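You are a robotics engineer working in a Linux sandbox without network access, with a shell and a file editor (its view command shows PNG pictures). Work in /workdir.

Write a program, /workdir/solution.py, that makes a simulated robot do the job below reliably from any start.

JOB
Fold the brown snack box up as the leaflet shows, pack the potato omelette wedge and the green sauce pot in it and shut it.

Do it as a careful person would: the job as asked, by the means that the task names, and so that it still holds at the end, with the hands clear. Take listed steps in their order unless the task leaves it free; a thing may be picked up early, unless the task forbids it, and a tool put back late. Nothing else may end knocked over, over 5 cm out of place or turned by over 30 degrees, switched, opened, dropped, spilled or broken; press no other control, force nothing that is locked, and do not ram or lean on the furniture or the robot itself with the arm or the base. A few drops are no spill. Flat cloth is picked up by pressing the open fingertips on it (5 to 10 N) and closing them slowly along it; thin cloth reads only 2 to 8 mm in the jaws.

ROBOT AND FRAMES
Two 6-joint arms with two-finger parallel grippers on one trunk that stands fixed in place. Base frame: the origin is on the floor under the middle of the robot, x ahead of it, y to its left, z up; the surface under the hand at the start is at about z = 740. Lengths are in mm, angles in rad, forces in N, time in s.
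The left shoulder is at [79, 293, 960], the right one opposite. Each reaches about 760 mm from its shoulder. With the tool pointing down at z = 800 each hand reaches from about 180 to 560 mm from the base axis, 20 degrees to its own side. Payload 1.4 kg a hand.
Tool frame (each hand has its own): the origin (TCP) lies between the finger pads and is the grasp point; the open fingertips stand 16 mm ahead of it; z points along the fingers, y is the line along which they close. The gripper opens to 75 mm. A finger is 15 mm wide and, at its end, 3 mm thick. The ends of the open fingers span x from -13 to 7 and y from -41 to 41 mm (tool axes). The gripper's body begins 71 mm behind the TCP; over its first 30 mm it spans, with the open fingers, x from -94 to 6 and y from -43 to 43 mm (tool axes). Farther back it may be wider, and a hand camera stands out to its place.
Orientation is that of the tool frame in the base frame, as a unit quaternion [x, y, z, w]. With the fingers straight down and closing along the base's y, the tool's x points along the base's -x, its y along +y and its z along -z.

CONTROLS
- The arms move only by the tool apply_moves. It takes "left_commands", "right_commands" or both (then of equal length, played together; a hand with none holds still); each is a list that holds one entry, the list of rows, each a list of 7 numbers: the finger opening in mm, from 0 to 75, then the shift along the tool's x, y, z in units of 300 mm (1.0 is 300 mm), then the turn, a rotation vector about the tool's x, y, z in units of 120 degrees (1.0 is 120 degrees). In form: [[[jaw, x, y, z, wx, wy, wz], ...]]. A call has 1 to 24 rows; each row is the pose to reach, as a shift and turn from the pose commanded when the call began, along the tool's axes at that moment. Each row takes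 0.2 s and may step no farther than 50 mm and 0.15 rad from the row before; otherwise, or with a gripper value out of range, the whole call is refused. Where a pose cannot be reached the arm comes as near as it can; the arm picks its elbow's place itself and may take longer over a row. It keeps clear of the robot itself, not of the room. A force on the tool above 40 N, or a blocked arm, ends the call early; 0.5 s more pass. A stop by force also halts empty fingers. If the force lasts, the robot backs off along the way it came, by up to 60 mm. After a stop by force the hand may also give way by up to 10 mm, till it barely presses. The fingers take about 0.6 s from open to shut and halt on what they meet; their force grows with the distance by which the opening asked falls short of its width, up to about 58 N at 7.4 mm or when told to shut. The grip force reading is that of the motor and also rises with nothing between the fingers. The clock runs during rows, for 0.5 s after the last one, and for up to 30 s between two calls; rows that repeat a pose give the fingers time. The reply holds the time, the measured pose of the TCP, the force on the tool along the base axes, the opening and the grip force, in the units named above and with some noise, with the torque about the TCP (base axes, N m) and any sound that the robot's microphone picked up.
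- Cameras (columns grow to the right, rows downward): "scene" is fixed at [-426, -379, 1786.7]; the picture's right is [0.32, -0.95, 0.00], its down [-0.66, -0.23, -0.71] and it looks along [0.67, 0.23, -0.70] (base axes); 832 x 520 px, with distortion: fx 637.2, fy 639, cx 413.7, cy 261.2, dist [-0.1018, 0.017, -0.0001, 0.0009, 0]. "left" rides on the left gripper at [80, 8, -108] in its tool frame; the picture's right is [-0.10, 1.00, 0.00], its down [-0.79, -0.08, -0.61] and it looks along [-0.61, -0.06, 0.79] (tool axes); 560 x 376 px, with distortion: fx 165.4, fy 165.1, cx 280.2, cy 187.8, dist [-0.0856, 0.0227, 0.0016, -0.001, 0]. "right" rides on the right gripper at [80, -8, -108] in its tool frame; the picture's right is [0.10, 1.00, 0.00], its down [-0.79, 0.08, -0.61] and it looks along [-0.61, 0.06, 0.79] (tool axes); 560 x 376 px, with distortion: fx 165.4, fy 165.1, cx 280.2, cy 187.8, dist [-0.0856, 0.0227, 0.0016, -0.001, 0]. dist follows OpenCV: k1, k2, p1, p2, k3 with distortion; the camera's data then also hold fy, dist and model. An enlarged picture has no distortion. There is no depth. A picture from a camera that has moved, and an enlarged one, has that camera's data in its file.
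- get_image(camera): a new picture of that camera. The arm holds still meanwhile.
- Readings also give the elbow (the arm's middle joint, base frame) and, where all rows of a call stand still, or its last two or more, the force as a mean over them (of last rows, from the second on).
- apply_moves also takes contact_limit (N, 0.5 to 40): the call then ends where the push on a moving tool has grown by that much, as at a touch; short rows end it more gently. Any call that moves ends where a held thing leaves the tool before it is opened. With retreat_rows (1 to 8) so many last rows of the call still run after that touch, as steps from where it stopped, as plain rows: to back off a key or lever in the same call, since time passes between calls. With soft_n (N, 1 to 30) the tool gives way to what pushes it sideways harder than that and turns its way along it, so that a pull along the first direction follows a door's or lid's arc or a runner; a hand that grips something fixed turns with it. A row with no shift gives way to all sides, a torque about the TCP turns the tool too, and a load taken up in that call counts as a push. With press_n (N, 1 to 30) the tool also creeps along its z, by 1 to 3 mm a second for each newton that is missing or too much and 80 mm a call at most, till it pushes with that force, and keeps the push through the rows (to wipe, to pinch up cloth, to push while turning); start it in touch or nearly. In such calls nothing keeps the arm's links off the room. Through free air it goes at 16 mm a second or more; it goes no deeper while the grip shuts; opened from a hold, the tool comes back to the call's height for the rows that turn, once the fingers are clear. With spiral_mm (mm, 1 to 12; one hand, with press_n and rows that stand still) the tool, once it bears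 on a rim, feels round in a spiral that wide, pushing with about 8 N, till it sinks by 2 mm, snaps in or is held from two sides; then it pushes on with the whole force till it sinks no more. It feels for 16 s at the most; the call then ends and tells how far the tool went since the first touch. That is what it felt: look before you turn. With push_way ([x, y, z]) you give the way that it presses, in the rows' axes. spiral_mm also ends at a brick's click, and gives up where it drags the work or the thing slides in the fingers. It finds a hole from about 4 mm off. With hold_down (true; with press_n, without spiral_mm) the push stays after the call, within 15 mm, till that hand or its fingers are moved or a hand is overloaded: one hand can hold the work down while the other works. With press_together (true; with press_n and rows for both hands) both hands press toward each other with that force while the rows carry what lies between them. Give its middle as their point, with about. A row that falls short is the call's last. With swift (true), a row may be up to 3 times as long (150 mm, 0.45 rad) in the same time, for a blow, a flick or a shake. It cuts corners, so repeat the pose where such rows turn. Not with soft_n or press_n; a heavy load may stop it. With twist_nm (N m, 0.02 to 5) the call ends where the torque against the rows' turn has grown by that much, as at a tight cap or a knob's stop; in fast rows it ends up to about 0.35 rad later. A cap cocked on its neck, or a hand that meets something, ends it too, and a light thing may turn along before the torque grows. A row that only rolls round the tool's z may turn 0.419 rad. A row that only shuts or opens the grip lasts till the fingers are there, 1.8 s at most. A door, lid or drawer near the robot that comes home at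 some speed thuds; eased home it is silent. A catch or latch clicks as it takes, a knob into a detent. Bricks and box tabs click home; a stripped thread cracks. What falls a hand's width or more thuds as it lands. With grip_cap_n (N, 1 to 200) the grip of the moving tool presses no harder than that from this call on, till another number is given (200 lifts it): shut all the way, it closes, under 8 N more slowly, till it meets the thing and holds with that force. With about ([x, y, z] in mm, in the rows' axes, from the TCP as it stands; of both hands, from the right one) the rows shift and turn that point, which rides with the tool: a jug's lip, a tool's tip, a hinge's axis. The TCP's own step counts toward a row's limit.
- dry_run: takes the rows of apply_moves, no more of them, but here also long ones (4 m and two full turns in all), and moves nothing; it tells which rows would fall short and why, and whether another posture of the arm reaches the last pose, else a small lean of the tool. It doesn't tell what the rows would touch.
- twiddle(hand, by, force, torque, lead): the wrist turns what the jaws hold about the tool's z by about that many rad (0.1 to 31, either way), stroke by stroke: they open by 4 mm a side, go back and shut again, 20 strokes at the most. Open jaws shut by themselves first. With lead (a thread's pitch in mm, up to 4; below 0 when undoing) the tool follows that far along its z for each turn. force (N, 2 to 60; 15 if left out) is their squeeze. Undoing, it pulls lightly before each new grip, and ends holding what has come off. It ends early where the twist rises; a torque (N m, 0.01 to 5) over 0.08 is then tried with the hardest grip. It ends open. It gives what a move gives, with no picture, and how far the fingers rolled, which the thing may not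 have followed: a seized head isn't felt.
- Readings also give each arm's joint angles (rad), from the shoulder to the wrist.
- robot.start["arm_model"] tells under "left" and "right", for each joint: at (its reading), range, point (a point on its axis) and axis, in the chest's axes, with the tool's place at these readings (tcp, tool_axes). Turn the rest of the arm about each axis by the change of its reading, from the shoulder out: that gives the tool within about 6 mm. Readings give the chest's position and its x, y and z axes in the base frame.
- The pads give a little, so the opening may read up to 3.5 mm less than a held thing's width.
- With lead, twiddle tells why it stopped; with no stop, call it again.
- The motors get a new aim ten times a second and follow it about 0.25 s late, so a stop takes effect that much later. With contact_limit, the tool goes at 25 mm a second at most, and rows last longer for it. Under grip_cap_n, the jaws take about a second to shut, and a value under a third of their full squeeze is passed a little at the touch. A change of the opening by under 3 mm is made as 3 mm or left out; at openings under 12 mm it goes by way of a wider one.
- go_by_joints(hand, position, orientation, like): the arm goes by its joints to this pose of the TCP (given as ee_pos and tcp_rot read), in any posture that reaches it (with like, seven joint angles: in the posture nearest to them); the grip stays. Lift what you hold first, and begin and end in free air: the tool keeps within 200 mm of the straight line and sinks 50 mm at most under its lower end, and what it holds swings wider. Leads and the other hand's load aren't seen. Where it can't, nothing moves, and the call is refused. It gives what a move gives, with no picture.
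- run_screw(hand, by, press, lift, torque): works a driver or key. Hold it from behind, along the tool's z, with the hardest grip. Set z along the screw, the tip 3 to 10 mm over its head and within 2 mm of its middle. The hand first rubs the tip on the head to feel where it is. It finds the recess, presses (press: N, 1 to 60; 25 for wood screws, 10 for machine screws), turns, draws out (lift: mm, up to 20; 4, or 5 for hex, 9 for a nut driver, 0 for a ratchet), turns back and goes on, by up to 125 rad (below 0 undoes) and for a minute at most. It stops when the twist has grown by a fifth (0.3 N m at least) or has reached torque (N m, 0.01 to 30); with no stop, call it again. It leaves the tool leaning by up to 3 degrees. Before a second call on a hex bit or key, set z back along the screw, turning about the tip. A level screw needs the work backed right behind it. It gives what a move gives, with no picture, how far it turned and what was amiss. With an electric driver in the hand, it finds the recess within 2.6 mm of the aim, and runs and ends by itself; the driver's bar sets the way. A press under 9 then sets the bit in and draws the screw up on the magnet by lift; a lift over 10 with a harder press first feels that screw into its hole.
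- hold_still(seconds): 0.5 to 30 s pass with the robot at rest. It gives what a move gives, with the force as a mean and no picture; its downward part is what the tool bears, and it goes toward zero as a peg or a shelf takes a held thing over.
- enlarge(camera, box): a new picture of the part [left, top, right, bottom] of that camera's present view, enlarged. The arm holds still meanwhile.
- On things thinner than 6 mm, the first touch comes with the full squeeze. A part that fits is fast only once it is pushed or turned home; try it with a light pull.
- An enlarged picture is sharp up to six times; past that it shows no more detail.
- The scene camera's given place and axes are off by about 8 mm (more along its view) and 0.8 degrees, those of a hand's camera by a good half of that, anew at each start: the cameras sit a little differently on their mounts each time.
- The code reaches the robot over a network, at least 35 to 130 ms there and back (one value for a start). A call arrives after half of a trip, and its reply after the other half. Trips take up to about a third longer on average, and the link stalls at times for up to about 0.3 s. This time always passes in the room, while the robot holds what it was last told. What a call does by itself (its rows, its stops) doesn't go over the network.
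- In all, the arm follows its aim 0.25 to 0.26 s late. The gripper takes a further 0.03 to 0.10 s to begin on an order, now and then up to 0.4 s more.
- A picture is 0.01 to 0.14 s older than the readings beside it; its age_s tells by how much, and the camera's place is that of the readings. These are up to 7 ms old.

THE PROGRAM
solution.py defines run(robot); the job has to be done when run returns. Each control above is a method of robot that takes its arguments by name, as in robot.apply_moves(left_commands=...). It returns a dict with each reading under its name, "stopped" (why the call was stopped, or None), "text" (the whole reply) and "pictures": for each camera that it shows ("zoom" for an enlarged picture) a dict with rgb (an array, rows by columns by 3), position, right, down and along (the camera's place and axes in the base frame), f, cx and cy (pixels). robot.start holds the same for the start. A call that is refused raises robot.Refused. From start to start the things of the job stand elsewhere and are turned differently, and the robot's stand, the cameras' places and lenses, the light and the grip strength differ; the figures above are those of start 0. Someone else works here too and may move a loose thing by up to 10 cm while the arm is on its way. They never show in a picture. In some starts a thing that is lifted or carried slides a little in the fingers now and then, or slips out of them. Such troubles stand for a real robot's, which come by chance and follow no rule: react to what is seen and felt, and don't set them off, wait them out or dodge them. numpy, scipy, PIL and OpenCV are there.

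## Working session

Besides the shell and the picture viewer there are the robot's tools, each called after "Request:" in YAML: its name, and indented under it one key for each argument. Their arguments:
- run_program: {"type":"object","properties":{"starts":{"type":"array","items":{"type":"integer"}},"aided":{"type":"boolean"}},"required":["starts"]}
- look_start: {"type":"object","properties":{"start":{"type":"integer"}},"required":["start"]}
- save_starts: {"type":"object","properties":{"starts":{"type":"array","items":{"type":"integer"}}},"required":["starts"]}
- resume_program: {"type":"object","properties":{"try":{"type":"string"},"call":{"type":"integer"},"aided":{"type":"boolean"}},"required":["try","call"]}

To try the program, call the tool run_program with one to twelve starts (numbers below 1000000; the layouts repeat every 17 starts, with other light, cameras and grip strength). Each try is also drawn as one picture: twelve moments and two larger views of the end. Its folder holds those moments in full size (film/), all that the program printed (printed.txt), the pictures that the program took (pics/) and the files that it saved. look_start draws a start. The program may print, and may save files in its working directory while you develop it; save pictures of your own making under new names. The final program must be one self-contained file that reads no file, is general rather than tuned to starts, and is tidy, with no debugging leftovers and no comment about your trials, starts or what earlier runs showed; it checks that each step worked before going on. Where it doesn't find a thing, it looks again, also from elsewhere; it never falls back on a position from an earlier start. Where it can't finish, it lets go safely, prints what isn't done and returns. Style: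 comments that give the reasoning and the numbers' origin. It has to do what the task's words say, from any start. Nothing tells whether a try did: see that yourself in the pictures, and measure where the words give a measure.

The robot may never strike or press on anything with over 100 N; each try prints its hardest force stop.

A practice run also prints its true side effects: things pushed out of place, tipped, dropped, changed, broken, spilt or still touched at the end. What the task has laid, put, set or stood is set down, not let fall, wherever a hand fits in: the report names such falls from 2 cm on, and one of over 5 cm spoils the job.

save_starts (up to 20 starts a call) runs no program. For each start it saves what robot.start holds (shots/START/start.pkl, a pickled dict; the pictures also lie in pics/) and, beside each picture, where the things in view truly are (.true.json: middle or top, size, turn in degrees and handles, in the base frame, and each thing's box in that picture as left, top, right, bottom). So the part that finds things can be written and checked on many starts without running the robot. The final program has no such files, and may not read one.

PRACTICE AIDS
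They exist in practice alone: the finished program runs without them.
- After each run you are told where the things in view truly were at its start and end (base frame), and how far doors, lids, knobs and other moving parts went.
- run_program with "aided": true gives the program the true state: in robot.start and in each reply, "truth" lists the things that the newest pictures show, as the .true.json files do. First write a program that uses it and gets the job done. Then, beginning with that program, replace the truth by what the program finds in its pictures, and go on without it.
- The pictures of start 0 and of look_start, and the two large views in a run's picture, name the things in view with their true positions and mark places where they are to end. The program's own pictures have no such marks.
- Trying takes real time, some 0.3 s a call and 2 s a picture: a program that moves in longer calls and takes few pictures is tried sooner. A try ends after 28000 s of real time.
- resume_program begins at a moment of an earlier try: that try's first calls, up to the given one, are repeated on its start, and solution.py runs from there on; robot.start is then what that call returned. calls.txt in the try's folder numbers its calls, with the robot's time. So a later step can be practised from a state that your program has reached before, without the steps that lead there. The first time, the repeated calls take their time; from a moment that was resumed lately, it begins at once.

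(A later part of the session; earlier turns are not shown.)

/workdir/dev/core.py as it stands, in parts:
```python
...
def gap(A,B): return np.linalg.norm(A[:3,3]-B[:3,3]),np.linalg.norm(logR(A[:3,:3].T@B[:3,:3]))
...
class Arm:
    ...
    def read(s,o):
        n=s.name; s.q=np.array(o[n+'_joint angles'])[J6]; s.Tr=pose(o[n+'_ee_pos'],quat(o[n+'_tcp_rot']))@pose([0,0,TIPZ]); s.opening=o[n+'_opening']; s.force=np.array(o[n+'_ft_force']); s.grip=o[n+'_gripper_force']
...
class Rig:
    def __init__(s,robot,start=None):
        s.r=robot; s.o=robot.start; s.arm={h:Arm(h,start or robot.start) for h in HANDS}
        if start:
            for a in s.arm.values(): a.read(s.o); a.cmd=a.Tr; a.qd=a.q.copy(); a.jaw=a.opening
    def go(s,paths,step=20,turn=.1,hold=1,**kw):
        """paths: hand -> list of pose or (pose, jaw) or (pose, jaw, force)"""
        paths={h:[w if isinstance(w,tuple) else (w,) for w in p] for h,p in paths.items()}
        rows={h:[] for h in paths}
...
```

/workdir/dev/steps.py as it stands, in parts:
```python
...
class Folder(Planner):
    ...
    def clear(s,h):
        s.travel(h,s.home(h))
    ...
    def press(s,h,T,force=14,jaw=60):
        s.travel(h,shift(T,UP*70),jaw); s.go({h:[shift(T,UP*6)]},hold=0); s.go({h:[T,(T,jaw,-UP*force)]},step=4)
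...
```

```bash
cd /workdir/dev; cat steps.py aid.py cal.py e11.py mk.sh sim.py
```

```text
GRID=grid()
def level(leans=(0,15,28,40),rolls=24):
    """orientations with both fingertips at one height"""
    return np.array([axes(-UP,[math.cos(r),math.sin(r),0])@rv([0,rad(l),0]) for l in sorted({*leans,*(-l for l in leans)}) for r in np.arange(rolls)*2*np.pi/rolls])
LEVEL=level()
def lean(R): return np.degrees(np.arccos(np.clip(-R[...,2,2],-1,1)))
def shift(T,d):
    T=T.copy(); T[...,:3,3]+=d; return T
def low(R,jaw=0):
    """how far the lowest corner of the fingertips lies under their middle"""
    return 5.5*abs(R[...,2,0])+(jaw/2+1.5)*abs(R[...,2,1])
def to_touch(T,jaw,name,F,d,far=45,near=25):
    """slide the hands T along -d till a finger meets the panel"""
    t=np.arange(far,-near,-1.); X=hand_points(T,jaw*np.ones(T.shape[:-2]))[...,FINGER,:]; A,Z=X[...,:-8,:],X[...,8:,:]
    X=np.concatenate([X,dense(T,jaw)],-2); r=np.r_[HAND[FINGER,3],np.full(X.shape[-2]-FINGER.sum(),.3)]
    hit=(to_panel(name,F,X[...,None,:,:]+t[:,None,None]*d)-r).min(-1)<0
    return shift(T,np.where(hit.any(-1),t[hit.argmax(-1)],0)[...,None]*d)
def dense(T,jaw):
    z=np.arange(1,60,2.); t=np.interp(z,[0,30,72],[2,7,23]); x0=-np.interp(z,[0,45,62],[5,45,65]); one=np.ones_like(z)
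    X=np.concatenate([np.c_[x,s*(jaw/2+w),-z] for s in(1,-1) for x,w in((6*one,t),(x0,t*.6))])
    return X@np.swapaxes(T[...,:3,:3],-1,-2)+T[...,None,:3,3]
class Folder(Planner):
    def way(s,v): return s.B[:3,:3]@np.asarray(v,float)
    def clear(s,h):
        s.travel(h,s.home(h))
    def holds(s,spots,jaw=60):
        P=np.array([[x,y,CARD] for x,y in spots]); R=np.tile(LEVEL,(len(P),1,1)); P=np.repeat(P,len(LEVEL),0); P[:,2]+=low(R)
        T=s.B@poses(P,R); return np.stack([shift(T,UP*70),T],1)
    def press(s,h,T,force=14,jaw=60):
        s.travel(h,shift(T,UP*70),jaw); s.go({h:[shift(T,UP*6)]},hold=0); s.go({h:[T,(T,jaw,-UP*force)]},step=4)
    def release(s,h,up=70):
        a=s.arm[h]; s.go({h:[a.des,shift(a.des,UP*8),shift(a.des,UP*up)]},hold=0)
    def drag(s,h,goal):
        T=s.holds([(0,0),(0,-40),(0,40)],75); T=np.concatenate([T,(goal@inv(s.B)@T)[:,1:]],1)
        i,m=s.choose(h,T,75,cost=lean(T[:,0])*.1,what='drag')
        s.press(h,T[i,1],7,75); d=T[i,2,:3,3]-T[i,1,:3,3]
        s.go({h:[(T[i,1],75,unit(d)*2-UP*7),(T[i,2],75,unit(d)*2-UP*7),(T[i,2],75,-UP*3)]},step=12,turn=.05); s.release(h)
    def pinch_paths(s,sx,top,B):
        out=[]
        for y in(0,-30,25):
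            for flip in(1,-1):
                for l in(0,12,-12):
                    R=rv([0,sx*rad(3),0])@axes(-UP,[0,flip,0])@rv([0,rad(l),0]); T=pose([sx*(142.6+2.5-37.5),y,.8+low(R)],R)
                    out.append([shift(T,UP*60),T]+[about([sx*73,y,0],[0,-sx*rad(k),0])@T for k in(top/2,top+3)])
        return B@np.array(out)
    def pinch(s,h,sx):
        n='wall+' if sx>0 else 'wall-'; a=s.arm[h]
        for top in(36,30,25,20):
            T=s.pinch_paths(sx,top,s.B); i,m=s.choose(h,T,75,cost=abs(T[:,1,2,0])*30+np.repeat([0,1,1],6),touch=(n,),what='pinch')
            if m>0: break
        T=T[i]; F=-UP*15
        s.press(h,T[1],15,75); a.jaw=58; s.go({h:[(T[1],58,F)]},hold=4,grip_cap_n=9); show(s,h,s.B,'pinch')
        p=app(s.B,[sx*(142.6-a.opening),(inv(s.B)@T[1])[1,3],0])
        s.go({h:[(about(p,s.way([0,-sx*rad(k),0]))@T[1],58,-UP*12) for k in(4,9,*np.arange(top+3,10,-5)[::-1])]},hold=3); show(s,h,s.B,'lifted')
        s.go({h:[(a.des,75,-UP*3),(shift(a.des,UP*8),75),shift(a.des,UP*60)]},grip_cap_n=200,hold=0)
    def wall_pose(s,n,sx,y,R,k,bite,exact=True):
        u=np.array([sx*cosd(k),0,sind(k)]); E=np.array([sx*81,y,.8])+61.6*u; P=E-bite*(UP if k<80 else u)
        P=P+0*R[...,0]; P[...,2]=np.maximum(P[...,2],2+low(R)); T=poses(P,R); d=np.array([sx,0,0.]) if k<115 else np.array([sx*sind(k),0,-cosd(k)])
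        return s.B@(to_touch(T,0,n,frames({n:k})[n],d) if exact else shift(T,4*d)),s.way(d)
    def pair(s,h,T,jaw,cost,angs,touch,H,hjaw,hcost,htouch=(),what=''):
        """a stroke for the hand h and a hold for the other that leave each other the most room"""
        o=s.other(h); best=None; m=s.margin(h,T,jaw,angs=angs,touch=touch,rival=None); score=np.minimum(m,15)+4*np.minimum(m,0)-cost
        mh=np.min([s.margin(o.name,H,hjaw,angs=[k]*H.shape[1],touch=htouch,rival=None) for k in(angs[0],angs[len(angs)//2],angs[-1])],0); sh=np.minimum(mh,15)+4*np.minimum(mh,0)-hcost
        I=np.argsort(-score)[:25]; J=np.argsort(-sh)[:80]; big=np.flatnonzero((RADII>5)|(np.arange(len(RADII))<6)); r=RADII[big]
        Y=spheres(o,H[J,-1],hjaw)[2][:,big]
        for i in I:
            X=spheres(s.arm[h],T[i],jaw)[2][:,big].reshape(-1,3)
            c=(np.sqrt(np.maximum((Y*Y).sum(-1)[...,None]+(X*X).sum(-1)-2*Y@X.T,0))-r[:,None]-np.resize(r,len(X))).min((1,2))-12
            v=score[i]+sh[J]+.5*np.minimum(c,25)+4*np.minimum(c,0); j=v.argmax()
            if best is None or v[j]>best[0]: best=v[j],i,J[j],(m[i],mh[J[j]],c[j])
        _,i,j,m=best; f=lambda T:f"z{(s.B[:3,:3].T@T[:3,2]).round(1).tolist()} x{(s.B[:3,:3].T@T[:3,0]).round(1).tolist()} p{app(inv(s.B),T[:3,3]).round()}"
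        print(what,h,f(T[i,-1]),'hold',f(H[j,-1]),np.round(m))
        return i,j,min(m)
    def fold_wall(s,h,sx,peak=165,wait=3):
        n='wall+' if sx>0 else 'wall-'; o=s.other(h).name; k0=s.ang[n]; y=-15
        R=GRID; X=dense(poses(np.zeros(3),R),0); adv=lambda lo,hi:np.where((X[...,2]>lo-low(R)[:,None])&(X[...,2]<hi-low(R)[:,None]),-sx*X[...,0],-99).max(1)
        over=adv(0,16)-adv(0,4); R=R[over<2.6]; over=over[over<2.6]
        K=[k0,k0,50,90,125,peak]; T=np.stack([s.wall_pose(n,sx,y,R,k,10,False)[0] for k in K],1); T[:,0]=shift(T[:,0],UP*60+s.way([sx*15,0,0]))
        H=s.holds([(x,y) for x in(0,-25,25) for y in(150,172,-100,-150,-200)])
        i,j,m=s.pair(h,T,0,lean(R)*.05+over*2,[{n:k} for k in K],(n,),H,60,lean(H[:,0])*.1,what='wall')
        s.press(o,H[j,1],16); R=R[i]; K=[k0,*np.arange(peak,k0+3,-7)[::-1]]
        W=[s.wall_pose(n,sx,y,R,k,np.interp(k,[15,55,90],[8,10,15])) for k in K]
        s.travel(h,shift(W[0][0],UP*60+W[0][1]*12),0); s.go({h:[shift(W[0][0],W[0][1]*12+UP*6),shift(W[0][0],W[0][1]*12),W[0][0]]},step=8,hold=0)
        for a,b in((0,3),(3,8),(8,14),(14,99)):
            if W[a:b]: s.go({h:[(T,0,-2.5*d) for T,d in W[a:b]]},hold=0); show(s,h,s.B,f'{K[a:b][-1]:.0f}')
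        s.r.hold_still(seconds=wait)
        back=[T for (T,d),k in zip(W,K) if k>65][::-2]
        s.go({h:back+[shift(back[-1],s.way([sx*8,0,0])+UP*70)]},hold=0); s.release(o); print(angs(s.o))
def truth(o): return {t['name'].replace('brown snack box ','').replace('brown snack ',''):t for t in o.get('truth',[])}
SHORT={'right ear':'ear-','left ear':'ear+','right side wall':'wall-','left side wall':'wall+','front wall':'front','wall top':'top','inner wall':'inner','back wall':'back','lid':'lid','lid flap':'flap'}
def tang(o): return {SHORT[n]:t['now'] for n,t in truth(o).items() if n in SHORT and 'now' in t}
def angs(o):
    b=truth(o).get('box',{})
    return ' '.join(f"{n}={a:.1f}" for n,a in sorted(tang(o).items()) if abs(a)>.15)+f" box {b.get('centre')} {b.get('yaw')} t{b.get('tilt')}"
def boxT(o):
    b=truth(o)['box']; return pose([*b['centre'][:2],740],rv([0,0,np.radians(b['yaw']-180)]))
def show(g,h,B,tag=''):
    a=g.arm[h]; T=inv(B)@a.true(); D=inv(B)@a.des
    print(tag,h[0],'p',T[:3,3],'err',T[:3,3]-D[:3,3],'rot',np.degrees(logR(T[:3,:3]@D[:3,:3].T)),'f',app(T,[0,a.opening/2,0])[[0,2]],app(T,[0,-a.opening/2,0])[[0,2]],'jaw',a.opening,'G',a.grip,'|',angs(g.o))
def known(robot):
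    k=min(CAL,key=lambda s:np.linalg.norm(np.array(CAL[s]['start']['right_ee_pos'])-robot.start['right_ee_pos'])+np.linalg.norm(np.array(CAL[s]['start']['left_ee_pos'])-robot.start['left_ee_pos'])) if 'START' not in globals() else START
    g=Rig(robot,CAL[k]['start'])
    for h,a in g.arm.items(): a.cal=np.array(CAL[k][h]); a.des=a.true()
    return g,boxT(robot.start)@pose([0,0,0],rv([0,0,CAL[k]['yaw']]))
def setup(robot):
    k=min(CAL,key=lambda s:np.linalg.norm(np.array(CAL[s]['start']['right_ee_pos'])-robot.start['right_ee_pos'])) if 'START' not in globals() else START
    g=Folder(robot,CAL[k]['start']); g.setup()
    for h,a in g.arm.items(): a.cal=np.array(CAL[k][h]); a.des=a.true()
    if 'START' in globals(): g.o=robot.get_image(camera='scene')
    see(g); return g
def see(g):
    T=truth(g.o); g.B=boxT(g.o); g.ang.update(tang(g.o))
    if 'box' in T:
        P=[(t['pivot'],n) for n,t in T.items() if n in('left side wall','right side wall','front wall','back wall')]
        Q={'left side wall':(81,0),'right side wall':(-81,0),'front wall':(0,62),'back wall':(0,-62)}
        if len(P)>2: g.B[:2,3]=np.mean([np.array(p[:2])-g.B[:2,:2]@Q[n] for p,n in P]+[g.B[:2,3]],0)
    for n,k,r in(('green sauce pot','pot',28),('potato omelette wedge','wedge',40)):
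        if n in T: g.things[k]=(np.array(T[n]['centre']),r)
    if 'leaflet' in T:
        t=T['leaflet']; L=pose([*t['centre'][:2],740],rv([0,0,rad(t['yaw'])]))
        if app(inv(L),g.B[:3,3])[1]>0: L=L@pose([0,0,0],rv([0,0,np.pi]))
        g.leaflet=L@pose([0,-96.5,0])
CAL={8: {'start': {'stopped': None, 'time': 0.0, 'left_ee_pos': [333.0, 516.8, 952.5], 'left_tcp_rot': [-0.002, 1.0, 0.008, 0.002], 'left_ft_force': [-1.5, 0.2, -0.2], 'left_moment': [0.01, 0.0, 0.02], 'left_opening': 75.0, 'left_gripper_force': 0.2, 'left_joint angles': [-0.595, 0.428, 0.0, 1.414, 1.29, 1.581, -0.592], 'left_elbow': [167.0, 372.0, 1200.0], 'right_ee_pos': [308.5, -119.9, 951.9], 'right_tcp_rot': [-0.004, 1.0, 0.001, -0.005], 'right_ft_force': [-0.4, -0.8, -0.5], 'right_moment': [0.01, -0.01, 0.01], 'right_opening': 75.0, 'right_gripper_force': 0.0, 'right_joint angles': [0.55, 0.284, 0.0, 1.613, 1.251, 1.564, 0.543], 'right_elbow': [140.0, -251.0, 1213.1], 'chest position': [-0.0, 0.2, 960.1], 'chest axes': [[1.0, -0.0002, 0.0], [0.0002, 1.0, 0.0], [0.0, 0.0, 1.0]], 'pictures': {'scene': {'position': [266.2, 132.4, 1904.2], 'right': [-0.3817, -0.9243, 0.0], 'down': [-0.9033, 0.373, -0.2117], 'along': [0.1957, -0.0808, -0.9773], 'f': 516.4, 'cx': 413.7, 'cy': 261.2, 'fy': 517.9, 'dist': [-0.1018, 0.017, -0.0001, 0.0009, 0.0], 'model': 'radial', 'age_s': 0.093}, 'right': {'position': [230.2, -128.1, 1061.5], 'right': [-0.1038, 0.9946, 0.0033], 'down': [0.7929, 0.0807, 0.604], 'along': [0.6004, 0.0653, -0.797], 'f': 165.4, 'cx': 280.2, 'cy': 187.8, 'fy': 165.1, 'dist': [-0.0856, 0.0227, 0.0016, -0.001, 0.0], 'model': 'radial', 'age_s': 0.097}, 'left': {'position': [253.2, 522.6, 1060.3], 'right': [0.0942, 0.9955, 0.015], 'down': [0.7855, -0.0835, 0.6133], 'along': [0.6117, -0.0459, -0.7898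], 'f': 165.4, 'cx': 280.2, 'cy': 187.8, 'fy': 165.1, 'dist': [-0.0856, 0.0227, 0.0016, -0.001, 0.0], 'model': 'radial', 'age_s': 0.114}}, 'arm_model': {'left': {'at': [-0.59533, 0.42673, 0.0, 1.41319, 1.29015, 1.58144, -0.59149], 'range': [[-2.58309, 3.01942], [-1.53589, 2.05949], [0.0, 0.0], [0.03491, 3.05433], [-1.53589, 1.53589], [0.03491, 3.10669], [-2.05949, 2.05949]], 'point': [[60.0, 300.0, -40.9], [76.6, 311.2, 0.0], [76.6, 311.2, 0.0], [167.1, 372.5, 240.3], [375.8, 513.9, 233.0], [409.2, 536.5, 159.4], [376.6, 514.9, 123.7]], 'axis': [[0.0, 0.0, -1.0], [-0.5608, 0.8279, 0.0], [0.0, 0.0, 0.0], [-0.5608, 0.8279, 0.0], [-0.5608, 0.8279, 0.0], [0.8279, 0.5608, 0.0113], [-0.0034, -0.0152, 0.9999]], 'slides': [False, False, False, False, False, False, False], 'tcp': [333.0, 516.7, -7.4], 'tool_axes': [[-1.0, -0.004, -0.0034], [-0.004, 0.9999, 0.0152], [0.0034, 0.0152, -0.9999]]}, 'right': {'at': [0.54995, 0.28431, 0.0, 1.61251, 1.25227, 1.56382, 0.54245], 'range': [[-2.58309, 3.01942], [-1.53589, 2.05949], [0.0, 0.0], [0.03491, 3.05433], [-1.53589, 1.53589], [0.03491, 3.10669], [-2.05949, 2.05949]], 'point': [[60.0, -300.0, -40.9], [77.0, -289.5, 0.0], [77.0, -289.5, 0.0], [140.2, -250.8, 253.4], [354.4, -119.5, 231.8], [387.6, -99.2, 157.5], [353.6, -119.7, 122.5]], 'axis': [[0.0, 0.0, 1.0], [-0.5226, 0.8526, 0.0], [0.0, 0.0, 0.0], [-0.5226, 0.8526, 0.0], [-0.5226, 0.8526, 0.0], [-0.8526, -0.5226, 0.0074], [-0.01, 0.0021, -0.9999]], 'slides': [False, False, False, False, False, False, False], 'tcp': [308.3, -119.8, -8.1], 'tool_axes': [[-0.9999, -0.0074, 0.01], [-0.0073, 1.0, 0.0021], [-0.01, 0.0021, -0.9999]]}}}, 'yaw': -0.003528522976136273, 'left': [-0.0012, 0.011, -0.0069, 0.0162, 0.008, 0.0236, -3.9566, -0.9028, 0.593, 0.0065, 0.0035, 0.0036, 3.8342, -3.5457,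 -3.5978, 0.0023, -0.0056, 0.0], 'right': [0.006, 0.0008, 0.0006, -0.0579, 0.0044, 0.0031, 0.503, 0.8317, 8.5754, 0.0015, -0.0028, -0.0023, -9.2816, -1.5576, -1.3655, 0.0028, 0.0027, 0.0]}, 16: {'start': {'stopped': None, 'time': 0.0, 'left_ee_pos': [250.7, 477.7, 999.0], 'left_tcp_rot': [-0.003, 1.0, 0.006, 0.0], 'left_ft_force': [0.2, 0.3, 0.8], 'left_moment': [-0.01, 0.01, -0.02], 'left_opening': 74.9, 'left_gripper_force': 0.0, 'left_joint angles': [-0.644, 0.08, 0.0, 1.667, 1.388, 1.58, -0.639], 'left_elbow': [93.0, 324.9, 1223.1], 'right_ee_pos': [344.9, -504.0, 951.9], 'right_tcp_rot': [0.002, 1.0, -0.009, 0.002], 'right_ft_force': [0.0, 0.0, 0.1], 'right_moment': [-0.01, 0.0, 0.02], 'right_opening': 74.9, 'right_gripper_force': 0.0, 'right_joint angles': [-0.55, 0.438, 0.0, 1.4, 1.292, 1.583, -0.548], 'right_elbow': [172.1, -368.7, 1198.8], 'chest position': [-0.0, -0.0, 959.9], 'chest axes': [[1.0, 0.0, 0.0], [0.0, 1.0, 0.0], [0.0, 0.0, 1.0]], 'pictures': {'scene': {'position': [132.0, 141.5, 1835.1], 'right': [-0.5763, -0.8172, 0.0], 'down': [-0.7652, 0.5396, -0.3511], 'along': [0.287, -0.2024, -0.9363], 'f': 637.2, 'cx': 413.7, 'cy': 261.2, 'fy': 639.0, 'dist': [-0.1018, 0.017, -0.0001, 0.0009, 0.0], 'model': 'radial', 'age_s': 0.092}, 'right': {'position': [264.3, -510.1, 1060.2], 'right': [-0.0929, 0.9955, -0.017], 'down': [0.7853, 0.0837, 0.6135], 'along': [0.6122, 0.0437, -0.7896], 'f': 165.4, 'cx': 280.2, 'cy': 187.8, 'fy': 165.1, 'dist': [-0.0856, 0.0227, 0.0016, -0.001, 0.0], 'model': 'radial', 'age_s': 0.121}, 'left': {'position': [170.7, 483.7, 1107.1], 'right': [0.0943, 0.9955, 0.012], 'down': [0.7874, -0.082, 0.6109], 'along': [0.6092, -0.0481, -0.7916], 'f': 165.4, 'cx': 280.2, 'cy': 187.8, 'fy': 165.1, 'dist': [-0.0856, 0.0227, 0.0016, -0.001, 0.0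], 'model': 'radial', 'age_s': 0.091}}, 'arm_model': {'left': {'at': [-0.6435, 0.07976, 0.0, 1.66696, 1.38823, 1.5804, -0.63879], 'range': [[-2.58309, 3.01942], [-1.53589, 2.05949], [0.0, 0.0], [0.03491, 3.05433], [-1.53589, 1.53589], [0.03491, 3.10669], [-2.05949, 2.05949]], 'point': [[60.0, 300.0, -40.9], [76.0, 312.0, 0.0], [76.0, 312.0, 0.0], [92.9, 324.6, 263.2], [294.2, 475.6, 279.3], [326.2, 499.6, 205.6], [294.6, 476.4, 170.1]], 'axis': [[0.0, 0.0, -1.0], [-0.6, 0.8, 0.0], [0.0, 0.0, 0.0], [-0.6, 0.8, 0.0], [-0.6, 0.8, 0.0], [0.8, 0.6, 0.0067], [0.0004, -0.0116, 0.9999]], 'slides': [False, False, False, False, False, False, False], 'tcp': [250.6, 477.7, 39.1], 'tool_axes': [[-1.0, -0.0047, 0.0003], [-0.0047, 0.9999, 0.0116], [-0.0004, 0.0116, -0.9999]]}, 'right': {'at': [-0.55048, 0.4379, 0.0, 1.39958, 1.29207, 1.58371, -0.54716], 'range': [[-2.58309, 3.01942], [-1.53589, 2.05949], [0.0, 0.0], [0.03491, 3.05433], [-1.53589, 1.53589], [0.03491, 3.10669], [-2.05949, 2.05949]], 'point': [[60.0, -300.0, -40.9], [77.1, -310.4, 0.0], [77.1, -310.4, 0.0], [172.5, -369.0, 239.1], [387.4, -500.9, 232.4], [421.8, -522.0, 158.9], [388.2, -502.0, 123.1]], 'axis': [[0.0, 0.0, 1.0], [0.523, 0.8523, 0.0], [0.0, 0.0, 0.0], [0.523, 0.8523, 0.0], [0.523, 0.8523, 0.0], [-0.8522, 0.523, -0.012], [0.0034, -0.0173, -0.9998]], 'slides': [False, False, False, False, False, False, False], 'tcp': [344.7, -504.1, -8.0], 'tool_axes': [[-1.0, 0.0033, -0.0035], [0.0033, 0.9998, -0.0173], [0.0034, -0.0173, -0.9998]]}}}, 'yaw': 0.004384133969986471, 'left': [-0.0045, 0.0033, 0.0022, 0.0061, -0.0015, -0.0259, 3.4079, -4.4466, -1.193, 0.0019, 0.0018, 0.0006, 4.092, -4.4151, -1.8271, 0.0035, -0.0003, 0.0], 'right': [0.0054, 0.0063, 0.0036, 0.0115, 0.012, -0.0555, 3.2045, 5.9437, -0.1801, -0.0043,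 0.0027, -0.0001, 9.4104, 3.2747, -2.5643, -0.0004, -0.0018, 0.0]}, 4: {'start': {'stopped': None, 'time': 0.0, 'left_ee_pos': [324.2, 74.6, 952.5], 'left_tcp_rot': [0.003, 1.0, -0.005, 0.001], 'left_ft_force': [0.3, 0.0, -0.3], 'left_moment': [0.02, 0.02, 0.0], 'left_opening': 75.0, 'left_gripper_force': 0.1, 'left_joint angles': [0.628, 0.421, 0.0, 1.422, 1.292, 1.564, 0.623], 'left_elbow': [164.2, 225.0, 1201.1], 'right_ee_pos': [317.3, -234.6, 951.4], 'right_tcp_rot': [-0.001, 1.0, 0.004, 0.003], 'right_ft_force': [0.1, -0.3, -0.5], 'right_moment': [0.01, 0.02, 0.02], 'right_opening': 75.0, 'right_gripper_force': 0.0, 'right_joint angles': [0.211, 0.138, 0.0, 1.791, 1.206, 1.566, 0.209], 'right_elbow': [115.2, -288.0, 1220.9], 'chest position': [-0.1, -0.0, 960.0], 'chest axes': [[1.0, 0.0, 0.0], [0.0, 1.0, 0.0], [0.0, 0.0, 1.0]], 'pictures': {'scene': {'position': [420.5, 172.3, 1718.8], 'right': [-0.9998, -0.0184, 0.0], 'down': [-0.0177, 0.9585, -0.2846], 'along': [0.0052, -0.2846, -0.9586], 'f': 466.6, 'cx': 413.7, 'cy': 261.2, 'fy': 467.9, 'dist': [-0.1018, 0.017, -0.0001, 0.0009, 0.0], 'model': 'radial', 'age_s': 0.06}, 'right': {'position': [236.6, -242.8, 1059.5], 'right': [-0.0993, 0.995, 0.0069], 'down': [0.783, 0.0739, 0.6176], 'along': [0.614, 0.0668, -0.7865], 'f': 165.4, 'cx': 280.2, 'cy': 187.8, 'fy': 165.1, 'dist': [-0.0856, 0.0227, 0.0016, -0.001, 0.0], 'model': 'radial', 'age_s': 0.018}, 'left': {'position': [244.1, 84.1, 1060.2], 'right': [0.1019, 0.9948, -0.01], 'down': [0.7855, -0.0743, 0.6144], 'along': [0.6105, -0.0705, -0.7889], 'f': 165.4, 'cx': 280.2, 'cy': 187.8, 'fy': 165.1, 'dist': [-0.0856, 0.0227, 0.0016, -0.001, 0.0], 'model': 'radial', 'age_s': 0.022}}, 'arm_model': {'left': {'at': [0.62832, 0.42132, 0.0, 1.42175, 1.29119, 1.56312, 0.62308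], 'range': [[-2.58309, 3.01942], [-1.53589, 2.05949], [0.0, 0.0], [0.03491, 3.05433], [-1.53589, 1.53589], [0.03491, 3.10669], [-2.05949, 2.05949]], 'point': [[60.0, 300.0, -40.9], [76.2, 288.2, 0.0], [76.2, 288.2, 0.0], [163.5, 224.8, 240.9], [367.5, 76.6, 232.9], [399.9, 53.1, 159.2], [368.0, 75.9, 123.6]], 'axis': [[0.0, 0.0, -1.0], [0.5877, 0.8091, 0.0], [0.0, 0.0, 0.0], [0.5877, 0.8091, 0.0], [0.5877, 0.8091, 0.0], [0.809, -0.5877, 0.0075], [-0.0015, 0.0107, 0.9999]], 'slides': [False, False, False, False, False, False, False], 'tcp': [324.2, 74.8, -7.5], 'tool_axes': [[-1.0, 0.0051, -0.0016], [0.0051, 0.9999, -0.0106], [0.0015, -0.0107, -0.9999]]}, 'right': {'at': [0.21084, 0.13788, 0.0, 1.79018, 1.20672, 1.56504, 0.20979], 'range': [[-2.58309, 3.01942], [-1.53589, 2.05949], [0.0, 0.0], [0.03491, 3.05433], [-1.53589, 1.53589], [0.03491, 3.10669], [-2.05949, 2.05949]], 'point': [[60.0, -300.0, -40.9], [79.6, -295.8, 0.0], [79.6, -295.8, 0.0], [115.0, -288.2, 261.5], [360.0, -235.8, 232.0], [399.1, -227.4, 158.3], [360.7, -235.4, 122.7]], 'axis': [[0.0, 0.0, 1.0], [-0.2093, 0.9779, 0.0], [0.0, 0.0, 0.0], [-0.2093, 0.9779, 0.0], [-0.2093, 0.9779, 0.0], [-0.9778, -0.2093, -0.0069], [0.0056, 0.007, -1.0]], 'slides': [False, False, False, False, False, False, False], 'tcp': [317.4, -234.6, -8.5], 'tool_axes': [[-1.0, -0.001, -0.0056], [-0.0011, 1.0, 0.007], [0.0056, 0.007, -1.0]]}}}, 'yaw': 0.006349601486627711, 'left': [0.0031, 0.0084, -0.003, -0.0285, 0.0078, -0.0013, -3.068, -0.1171, -4.0472, 0.0065, -0.0017, -0.0002, -3.0397, -3.7418, 0.2984, -0.0019, 0.0025, 0.0], 'right': [-0.0112, 0.0058, 0.0035, 0.0346, -0.0211, -0.0869, -1.6756, -0.4766, 3.5102, 0.0027, 0.0036, 0.0018, 12.5592, 2.8009, -3.1475, 0.0017, -0.0014, 0.0]}}
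def run(robot):
    g=setup(robot); g.clear('left')
    g.drag('right',pose([335,-175,740],rv([0,0,rad(-46)]))); see(g); print(angs(g.o))
    for sx in(1,-1):
        g.pinch('right',sx); see(g); print(angs(g.o))
    for sx in(1,-1):
        g.fold_wall('right',sx); see(g)
#!/bin/bash
cat core.py plan.py steps.py aid.py cal.py "$@" > ../solution.py
# kinematic stand-in for the robot: checks that the code runs
import sys,json,time
exec(open('../solution.py').read())
class Fake:
    def __init__(s,k):
        s.start=pickle.load(open(f'../shots/{k}/start.pkl','rb')); T={}
        for c in('scene','left','right'):
            for t in json.load(open(f'../shots/{k}/pics/000_{c}.true.json'))['things']: T[t['name']]=t
        s.start['truth']=list(T.values()); s.o=dict(s.start); s.a={h:Arm(h,s.start) for h in HANDS}; s.n=0
    def apply_moves(s,**kw):
        s.n+=1; s.o=dict(s.o,stopped=None)
        for h in HANDS:
            if h+'_commands' in kw:
                r=kw[h+'_commands'][0][-1]; a=s.a[h]; T=pose(s.o[h+'_ee_pos'],quat(s.o[h+'_tcp_rot']))@pose(np.array(r[1:4])*300,rv(np.array(r[4:])*rad(120)))
                from scipy.spatial.transform import Rotation
                s.o[h+'_ee_pos']=T[:3,3].tolist(); s.o[h+'_tcp_rot']=Rotation.from_matrix(T[:3,:3]).as_quat().tolist(); s.o[h+'_opening']=r[0]
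                s.o[h+'_joint angles']=np.insert(solve(a,T@pose([0,0,16]))[0],2,0).tolist()
        return s.o
    def hold_still(s,**k): return s.o
    def get_image(s,**k): return s.o
t=time.time(); r=Fake(int(sys.argv[1])); run(r); print('calls',r.n,'cpu',round(time.time()-t))
```

```bash
cd /workdir/dev; python - <<'E'
s=open('steps.py').read()
s=s.replace("        s.press(o,H[j,1],16); R=R[i];","        s.clear(h); s.press(o,H[j,1],16); R=R[i];")
open('steps.py','w').write(s)
E
./mk.sh e11.py; time python sim.py 4 | tail -30
```

```text
drag right z [0.0, 0.0, -1.0] x [-0.88, 0.47, 0.0] {'reach': 63, 'table': 24, 'room': 91, 'pot': 99, 'wedge': 99, 'rival': 99}
 box [399.0, -251.0, 741.0] 132.0 t0
pinch right z [0.59, -0.0, -0.81] x [-0.0, -1.0, 0.0] {'reach': 74, 'table': 17, 'room': 21, 'pot': 99, 'wedge': 99, 'rival': 99}
pinch r p [ 88.4 -12.5 -41.1] err [-19.2 -12.5 -42. ] rot [-1.2  4.5 -0.1] f [ 59.7 -37.4] [117.2 -44.9] jaw 58.0 G 0.0 |  box [399.0, -251.0, 741.0] 132.0 t0
lifted r p [ 66.1 -19.4 -22. ] err [-35.8 -19.4 -37.2] rot [-2.1  9.7  0.4] f [ 40.1 -34.8] [92.1 -9.2] jaw 58.0 G 0.0 |  box [399.0, -251.0, 741.0] 132.0 t0
 box [399.0, -251.0, 741.0] 132.0 t0
pinch right z [-0.59, 0.0, -0.81] x [-0.0, -1.0, 0.0] {'reach': 107, 'table': 17, 'room': 99, 'pot': 99, 'wedge': 99, 'rival': 99}
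pinch r p [-117.7  -14.7  -22.3] err [-10.1 -14.7 -23.2] rot [-2.1  2.2 -0.3] f [-146.7  -22.8] [-88.7 -21.9] jaw 58.0 G 0.0 |  box [399.0, -251.0, 741.0] 132.0 t0
lifted r p [-79.6   6.8 -17.8] err [ 22.3   6.8 -33. ] rot [ 2.9 -5.8  2.7] f [-104.6   -3.3] [-54.6 -32.4] jaw 58.0 G 0.0 |  box [399.0, -251.0, 741.0] 132.0 t0
 box [399.0, -251.0, 741.0] 132.0 t0
wall right z[0.0, 0.0, -1.0] x[-0.0, -1.0, 0.0] p[ 32. -15.  18.] hold z[0.6, 0.2, -0.8] x[-0.7, -0.2, -0.6] p[-25. 172.   5.] [21. 20. 30.]
11 r p [126.6 -21.2   4.9] err [-17.9  -6.2   0.4] rot [-0.9  3.9 -0.2] f [126.6   4.9] [126.6   4.9] jaw 0.0 G 0.0 |  box [399.0, -251.0, 741.0] 132.0 t0
46 r p [106.3 -19.3  35.8] err [-21.5  -4.3   0.2] rot [-1.   4.  -0.2] f [106.3  35.8] [106.3  35.8] jaw 0.0 G 0.0 |  box [399.0, -251.0, 741.0] 132.0 t0
88 r p [ 70.2 -17.6  47.4] err [-18.5  -2.6  -0.3] rot [-0.5  3.3 -0.2] f [70.2 47.4] [70.2 47.4] jaw 0.0 G 0.0 |  box [399.0, -251.0, 741.0] 132.0 t0
165 r p [ 24.9 -19.9   2.7] err [-11.1  -4.9 -10.2] rot [-0.9  2.1 -0.1] f [24.9  2.7] [24.9  2.7] jaw 0.0 G 0.0 |  box [399.0, -251.0, 741.0] 132.0 t0
 box [399.0, -251.0, 741.0] 132.0 t0
wall right z[0.0, 0.0, -1.0] x[1.0, 0.0, 0.0] p[-32. -15.  18.] hold z[0.6, -0.0, -0.8] x[-0.8, 0.0, -0.6] p[  0. 172.   5.] [24. 12. 81.]
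11 r p [-138.1  -14.4    9.1] err [9.3 0.6 4.6] rot [ 0.2 -2.4 -0.2] f [-138.1    9.1] [-138.1    9.1] jaw 0.0 G 0.0 |  box [399.0, -251.0, 741.0] 132.0 t0
46 r p [-117.9  -10.1   42.6] err [11.9  4.9  7.1] rot [ 0.9 -2.6 -0.5] f [-117.9   42.6] [-117.9   42.6] jaw 0.0 G 0.0 |  box [399.0, -251.0, 741.0] 132.0 t0
88 r p [-76.4 -11.9  50.4] err [13.2  3.1  2.8] rot [ 0.1 -2.8 -0.5] f [-76.4  50.4] [-76.4  50.4] jaw 0.0 G 0.0 |  box [399.0, -251.0, 741.0] 132.0 t0
165 r p [-36.8 -23.6   6.5] err [-0.5 -8.6 -7.3] rot [-1.4  0.4 -0.2] f [-36.8   6.5] [-36.8   6.5] jaw 0.0 G 0.0 |  box [399.0, -251.0, 741.0] 132.0 t0
 box [399.0, -251.0, 741.0] 132.0 t0
calls 43 cpu 2
real	0m2.055s
user	0m1.902s
sys	0m0.217s
```

Request:
run_program:
  starts: [4]
  aided: true

```text
start 4: the program ran to its end; ended at 103 s after 45 calls; force stops 0; side effects: none; picture: runs/017_start4/film.png
truly, at the start (base frame, mm): brown snack box middle [399.0, -251.0, 741.0], turned 132.0 degrees; potato omelette wedge middle [595.0, -5.0, 752.0], turned -109.0 degrees; brown snack box inside top [398.0, -251.0, 742.0], turned 132.0 degrees; green sauce pot middle [416.0, 73.0, 752.0], turned 107.0 degrees; brown snack box right side wall middle [325.0, -167.0, 741.0], turned to -0.0 degrees (shut 90.0, open 0.0); brown snack box back wall middle [330.0, -313.0, 741.0], turned to -0.0 degrees (shut 90.0, open 0.0); brown snack box lid middle [263.0, -372.0, 741.0], turned to -0.0 degrees (shut 90.0, open 0.0); brown snack box right ear middle [391.0, -108.0, 741.0], turned to -0.0 degrees (shut 90.0, open 0.0); brown snack box front wall middle [469.0, -188.0, 741.0], turned to -0.0 degrees (shut 90.0, open 0.0); brown snack box left side wall middle [474.0, -334.0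, 741.0], turned to -0.0 degrees (shut 90.0, open 0.0); brown snack box wall top middle [494.0, -166.0, 741.0], turned to -0.0 degrees (shut 90.0, open 0.0); brown snack box inner wall middle [518.0, -144.0, 741.0], turned to -0.0 degrees (shut 90.0, open 0.0); brown snack box left ear middle [540.0, -275.0, 741.0], turned to -0.0 degrees (shut 90.0, open 0.0); brown snack box lid flap middle [200.0, -429.0, 741.0], turned to 0.0 degrees (shut 90.0, open 0.0); leaflet middle [626.0, -415.0, 873.0], turned -136.0 degrees
truly, at the end (base frame, mm): brown snack box middle [364.0, -201.0, 741.0], turned 134.0 degrees; potato omelette wedge middle [595.0, -5.0, 752.0], turned -109.0 degrees; brown snack box inside top [363.0, -201.0, 742.0], turned 134.0 degrees; green sauce pot middle [416.0, 73.0, 752.0], turned 107.0 degrees; brown snack box inner wall middle [478.0, -89.0, 741.0], turned to 0.1 degrees (shut 90.0, open 0.0); brown snack box wall top middle [455.0, -112.0, 741.0], turned to -0.1 degrees (shut 90.0, open 0.0); brown snack box front wall middle [431.0, -135.0, 741.0], turned to -0.0 degrees (shut 90.0, open 0.0); brown snack box right ear middle [350.0, -59.0, 748.0], turned to 0.0 degrees (shut 90.0, open 0.0); brown snack box left ear middle [491.0, -207.0, 772.0], turned to -26.8 degrees (shut 90.0, open 0.0); brown snack box right side wall middle [286.0, -121.0, 748.0], turned to 12.7 degrees (shut 90.0, open 0.0); brown snack box left side wall middle [421.0, -258.0, 772.0], turned to 90.8 degrees (shut 90.0, open 0.0); brown snack box back wall middle [298.0, -266.0, 741.0], turned to 0.0 degrees (shut 90.0, open 0.0); brown snack box lid middle [234.0, -329.0, 741.0], turned to 0.0 degrees (shut 90.0, open 0.0); brown snack box lid flap middle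 [173.0, -388.0, 741.0], turned to 0.0 degrees (shut 90.0, open 0.0); leaflet middle [626.0, -415.0, 873.0], turned -136.0 degrees
truly, parts that move: brown snack box right side wall turns from 90 (shut) to 0 (open) degrees: -0 at the start, -0 to 37.8 on the way, 12.7 at the end; brown snack box back wall turns from 90 (shut) to 0 (open) degrees: -0 at the start, -0 to -0 on the way, 0 at the end; brown snack box lid turns from 90 (shut) to 0 (open) degrees: -0 at the start, -0 to -0 on the way, 0 at the end; brown snack box right ear turns from 90 (shut) to 0 (open) degrees: -0 at the start, -0 to 0.1 on the way, 0 at the end; brown snack box front wall turns from 90 (shut) to 0 (open) degrees: -0 at the start, -0 to -0 on the way, -0 at the end; brown snack box left side wall turns from 90 (shut) to 0 (open) degrees: -0 at the start, -0 to 160.6 on the way, 90.8 at the end; brown snack box wall top turns from 90 (shut) to 0 (open) degrees: -0 at the start, -0.1 to -0 on the way, -0.1 at the end; brown snack box inner wall turns from 90 (shut) to 0 (open) degrees: -0 at the start, -0 to 0.1 on the way, 0.1 at the end
366.0, -201.0, 741.0] 135.0 t0
wall+=12.8 box [363.0, -199.0, 741.0] 135.0 t0
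pinch right z [-0.59, -0.0, -0.81] x [-0.0, -1.0, 0.0] {'reach': 134, 'table': 17, 'room': 74, 'pot': 99, 'wedge': 99, 'rival': 99}
pinch r p [-113.3   -2.7   -1.7] err [-5.7 -2.7 -2.6] rot [-0.3  1.6 -0.3] f [-142.3   -2.4] [-84.2  -1. ] jaw 58.1 G 5.6 | wall+=12.8 box [363.0, -198.0, 741.0] 135.0 t0
lifted r p [-104.4   -1.7   16.8] err [-2.5 -1.7  1.6] rot [-0.7 -0.3  0.7] f [-128.    33.8] [-80.8  -0.1] jaw 58.1 G 5.3 | wall+=12.8 wall-=37.8 box [363.0, -199.0, 741.0] 135.0 t0
wall+=12.8 wall-=12.7 box [364.0, -200.0, 741.0] 135.0 t0
wall right z[0.0, 0.0, -1.0] x[-1.0, 0.0, 0.0] p[ 32. -15.  18.] hold z[0.1, -0.2, -1.0] x[0.5, -0.8, 0.3] p[-25. 150.   3.] [27. 17. 53.]
25 r p [141.4 -19.4  16.9] err [-1.4 -4.4 -1.5] rot [-0.6  0.3 -0.2] f [141.4  16.9] [141.4  16.9] jaw 0.0 G 42.7 | wall+=26.5 wall-=12.7 box [364.0, -200.0, 741.0] 135.0 t0
60 r p [116.3 -19.3  43.9] err [-2.5 -4.3  0.5] rot [-0.9  0.5  0.2] f [116.3  43.9] [116.3  43.9] jaw 0.0 G 42.3 | wall+=61.6 wall-=12.7 box [364.0, -200.0, 741.0] 135.0 t0
102 r p [ 68.4 -19.1  45.3] err [-8.9 -4.1 -1.1] rot [-1.1  2.1  0.6] f [68.4 45.3] [68.4 45.3] jaw 0.0 G 42.4 | wall+=112.8 wall-=12.7 box [364.0, -200.0, 741.0] 135.0 t0
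165 r p [ 38.2 -19.2  22.6] err [ 2.  -4.2  8.8] rot [-0.6  0.2 -0. ] f [38.2 22.6] [38.2 22.6] jaw 0.0 G 41.8 | ear+=-20.0 wall+=154.2 wall-=12.7 box [364.0, -200.0, 741.0] 135.0 t0
ear+=-26.9 wall+=90.8 wall-=12.7 box [364.0, -201.0, 741.0] 134.0 t0
wall right z[0.0, 0.0, -1.0] x[1.0, 0.0, 0.0] p[-32. -15.  18.] hold z[0.3, -0.3, -0.9] x[-0.6, 0.6, -0.5] p[-25. 172.   4.] [27. 18. 63.]
25 r p [-148.3  -21.5   63.3] err [-5.5 -6.5 45. ] rot [-2.1 -2.7  0.1] f [-148.3   63.3] [-148.3   63.3] jaw 0.0 G 42.7 | ear+=-26.9 wall+=90.8 wall-=12.7 box [364.0, -201.0, 741.0] 134.0 t0
60 r p [-124.2  -18.5   89.5] err [-5.4 -3.5 46. ] rot [-1.7 -2.5  0.1] f [-124.2   89.5] [-124.2   89.5] jaw 0.0 G 42.4 | ear+=-26.9 wall+=90.8 wall-=12.7 box [364.0, -201.0, 741.0] 134.0 t0
102 r p [-82.1 -16.3  92.9] err [-4.7 -1.3 46.5] rot [-1.4 -2.6  0.3] f [-82.1  92.9] [-82.1  92.9] jaw 0.0 G 42.3 | ear+=-26.9 wall+=90.8 wall-=12.7 box [364.0, -201.0, 741.0] 134.0 t0
165 r p [-49.  -24.8  55.6] err [-12.8  -9.8  41.7] rot [-2.4 -1.   0.4] f [-49.   55.6] [-49.   55.6] jaw 0.0 G 42.2 | ear+=-26.9 wall+=90.8 wall-=12.7 box [364.0, -201.0, 741.0] 134.0 t0
ear+=-26.8 wall+=90.8 wall-=12.7 box [364.0, -201.0, 741.0] 134.0 t0
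```

```bash
cd /workdir; cat runs/017_start4/printed.txt | head -12; cat runs/017_start4/calls.txt | cut -c1-150
```

```text
drag right z [0.0, 0.0, -1.0] x [-0.88, 0.47, 0.0] {'reach': 63, 'table': 24, 'room': 91, 'pot': 99, 'wedge': 99, 'rival': 99}
 box [366.0, -201.0, 741.0] 135.0 t0
pinch right z [0.59, 0.0, -0.81] x [-0.0, -1.0, 0.0] {'reach': 102, 'table': 17, 'room': 73, 'pot': 99, 'wedge': 99, 'rival': 99}
pinch r p [111.8  -1.3  -3.4] err [ 4.2 -1.3 -4.3] rot [ 0.1 -0.8 -0.1] f [82.6 -2.3] [140.9  -4.6] jaw 58.3 G 3.8 |  box [366.0, -201.0, 741.0] 135.0 t0
lifted r p [104.2  -1.1  15.6] err [ 2.3 -1.1  0.2] rot [-0.1  0.5 -0. ] f [80.4 -1.4] [127.9  32.5] jaw 58.3 G 3.4 | wall+=38.0 box [366.0, -201.0, 741.0] 135.0 t0
wall+=12.8 box [363.0, -199.0, 741.0] 135.0 t0
pinch right z [-0.59, -0.0, -0.81] x [-0.0, -1.0, 0.0] {'reach': 134, 'table': 17, 'room': 74, 'pot': 99, 'wedge': 99, 'rival': 99}
pinch r p [-113.3   -2.7   -1.7] err [-5.7 -2.7 -2.6] rot [-0.3  1.6 -0.3] f [-142.3   -2.4] [-84.2  -1. ] jaw 58.1 G 5.6 | wall+=12.8 box [363.0, -198.0, 741.0] 135.0 t0
lifted r p [-104.4   -1.7   16.8] err [-2.5 -1.7  1.6] rot [-0.7 -0.3  0.7] f [-128.    33.8] [-80.8  -0.1] jaw 58.1 G 5.3 | wall+=12.8 wall-=37.8 box [363.0, -199.0, 741.0] 135.0 t0
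wall+=12.8 wall-=12.7 box [364.0, -200.0, 741.0] 135.0 t0
wall right z[0.0, 0.0, -1.0] x[-1.0, 0.0, 0.0] p[ 32. -15.  18.] hold z[0.1, -0.2, -1.0] x[0.5, -0.8, 0.3] p[-25. 150.   3.] [27. 17. 53.]
25 r p [141.4 -19.4  16.9] err [-1.4 -4.4 -1.5] rot [-0.6  0.3 -0.2] f [141.4  16.9] [141.4  16.9] jaw 0.0 G 42.7 | wall+=26.5 wall-=12.7 box [364.0, -200.0, 741.0] 135.0 t0
1 2.0 s apply_moves
2 5.1 s apply_moves
3 6.4 s apply_moves
4 7.8 s apply_moves
5 10.7 s apply_moves
6 12.5 s apply_moves
7 17.2 s apply_moves
8 18.5 s apply_moves
9 19.9 s apply_moves
10 22.2 s apply_moves
11 25.0 s apply_moves
12 26.6 s apply_moves
13 28.3 s apply_moves
14 29.7 s apply_moves
15 31.0 s apply_moves
16 33.6 s apply_moves
17 36.3 s apply_moves
18 37.9 s apply_moves
19 41.0 s apply_moves
20 44.8 s apply_moves
21 46.1 s apply_moves
22 47.9 s apply_moves
23 50.9 s apply_moves
24 53.5 s apply_moves
25 54.7 s apply_moves
26 56.2 s apply_moves
27 58.0 s apply_moves
28 60.4 s apply_moves
29 63.9 s hold_still
30 66.8 s apply_moves
31 69.1 s apply_moves
32 72.0 s apply_moves
33 77.5 s apply_moves
34 78.8 s apply_moves
35 80.5 s apply_moves
36 83.8 s apply_moves
37 86.9 s apply_moves
38 87.8 s apply_moves
39 89.0 s apply_moves
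40 90.6 s apply_moves
41 92.3 s apply_moves
42 94.7 s apply_moves
43 98.2 s hold_still
44 101.2 s apply_moves
45 103.3 s apply_moves
```

View /workdir/runs/017_start4/film.png

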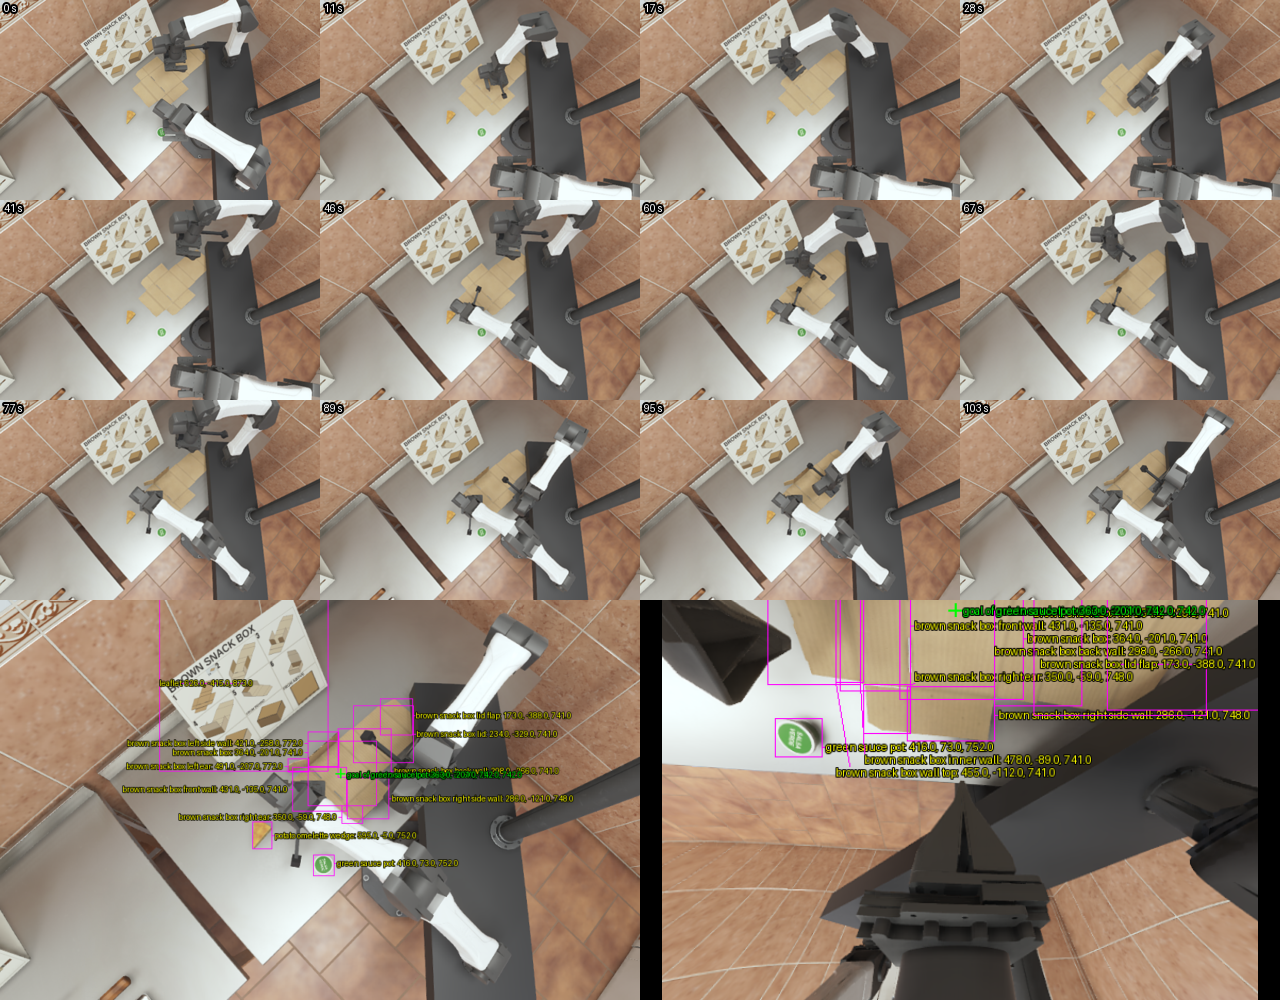

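```bash
cd /workdir/dev; python - <<'E'
s=open('core.py').read()
s=s.replace("""            for a in s.arm.values(): a.read(s.o)
            if s.o['stopped']:""","""            for a in s.arm.values(): a.read(s.o)
            if any(gap(s.arm[h].cmd,s.arm[h].Tr)[0]>30 for h in out) or 'short' in s.o['text']: print('FAR',[round(gap(s.arm[h].cmd,s.arm[h].Tr)[0]) for h in out],[l for l in s.o['text'].split('\\n') if not l.startswith(('left_','right_','chest','truth'))])
            if s.o['stopped']:""")
open('core.py','w').write(s)
E
./mk.sh e11.py
```

```text
(no output)
```

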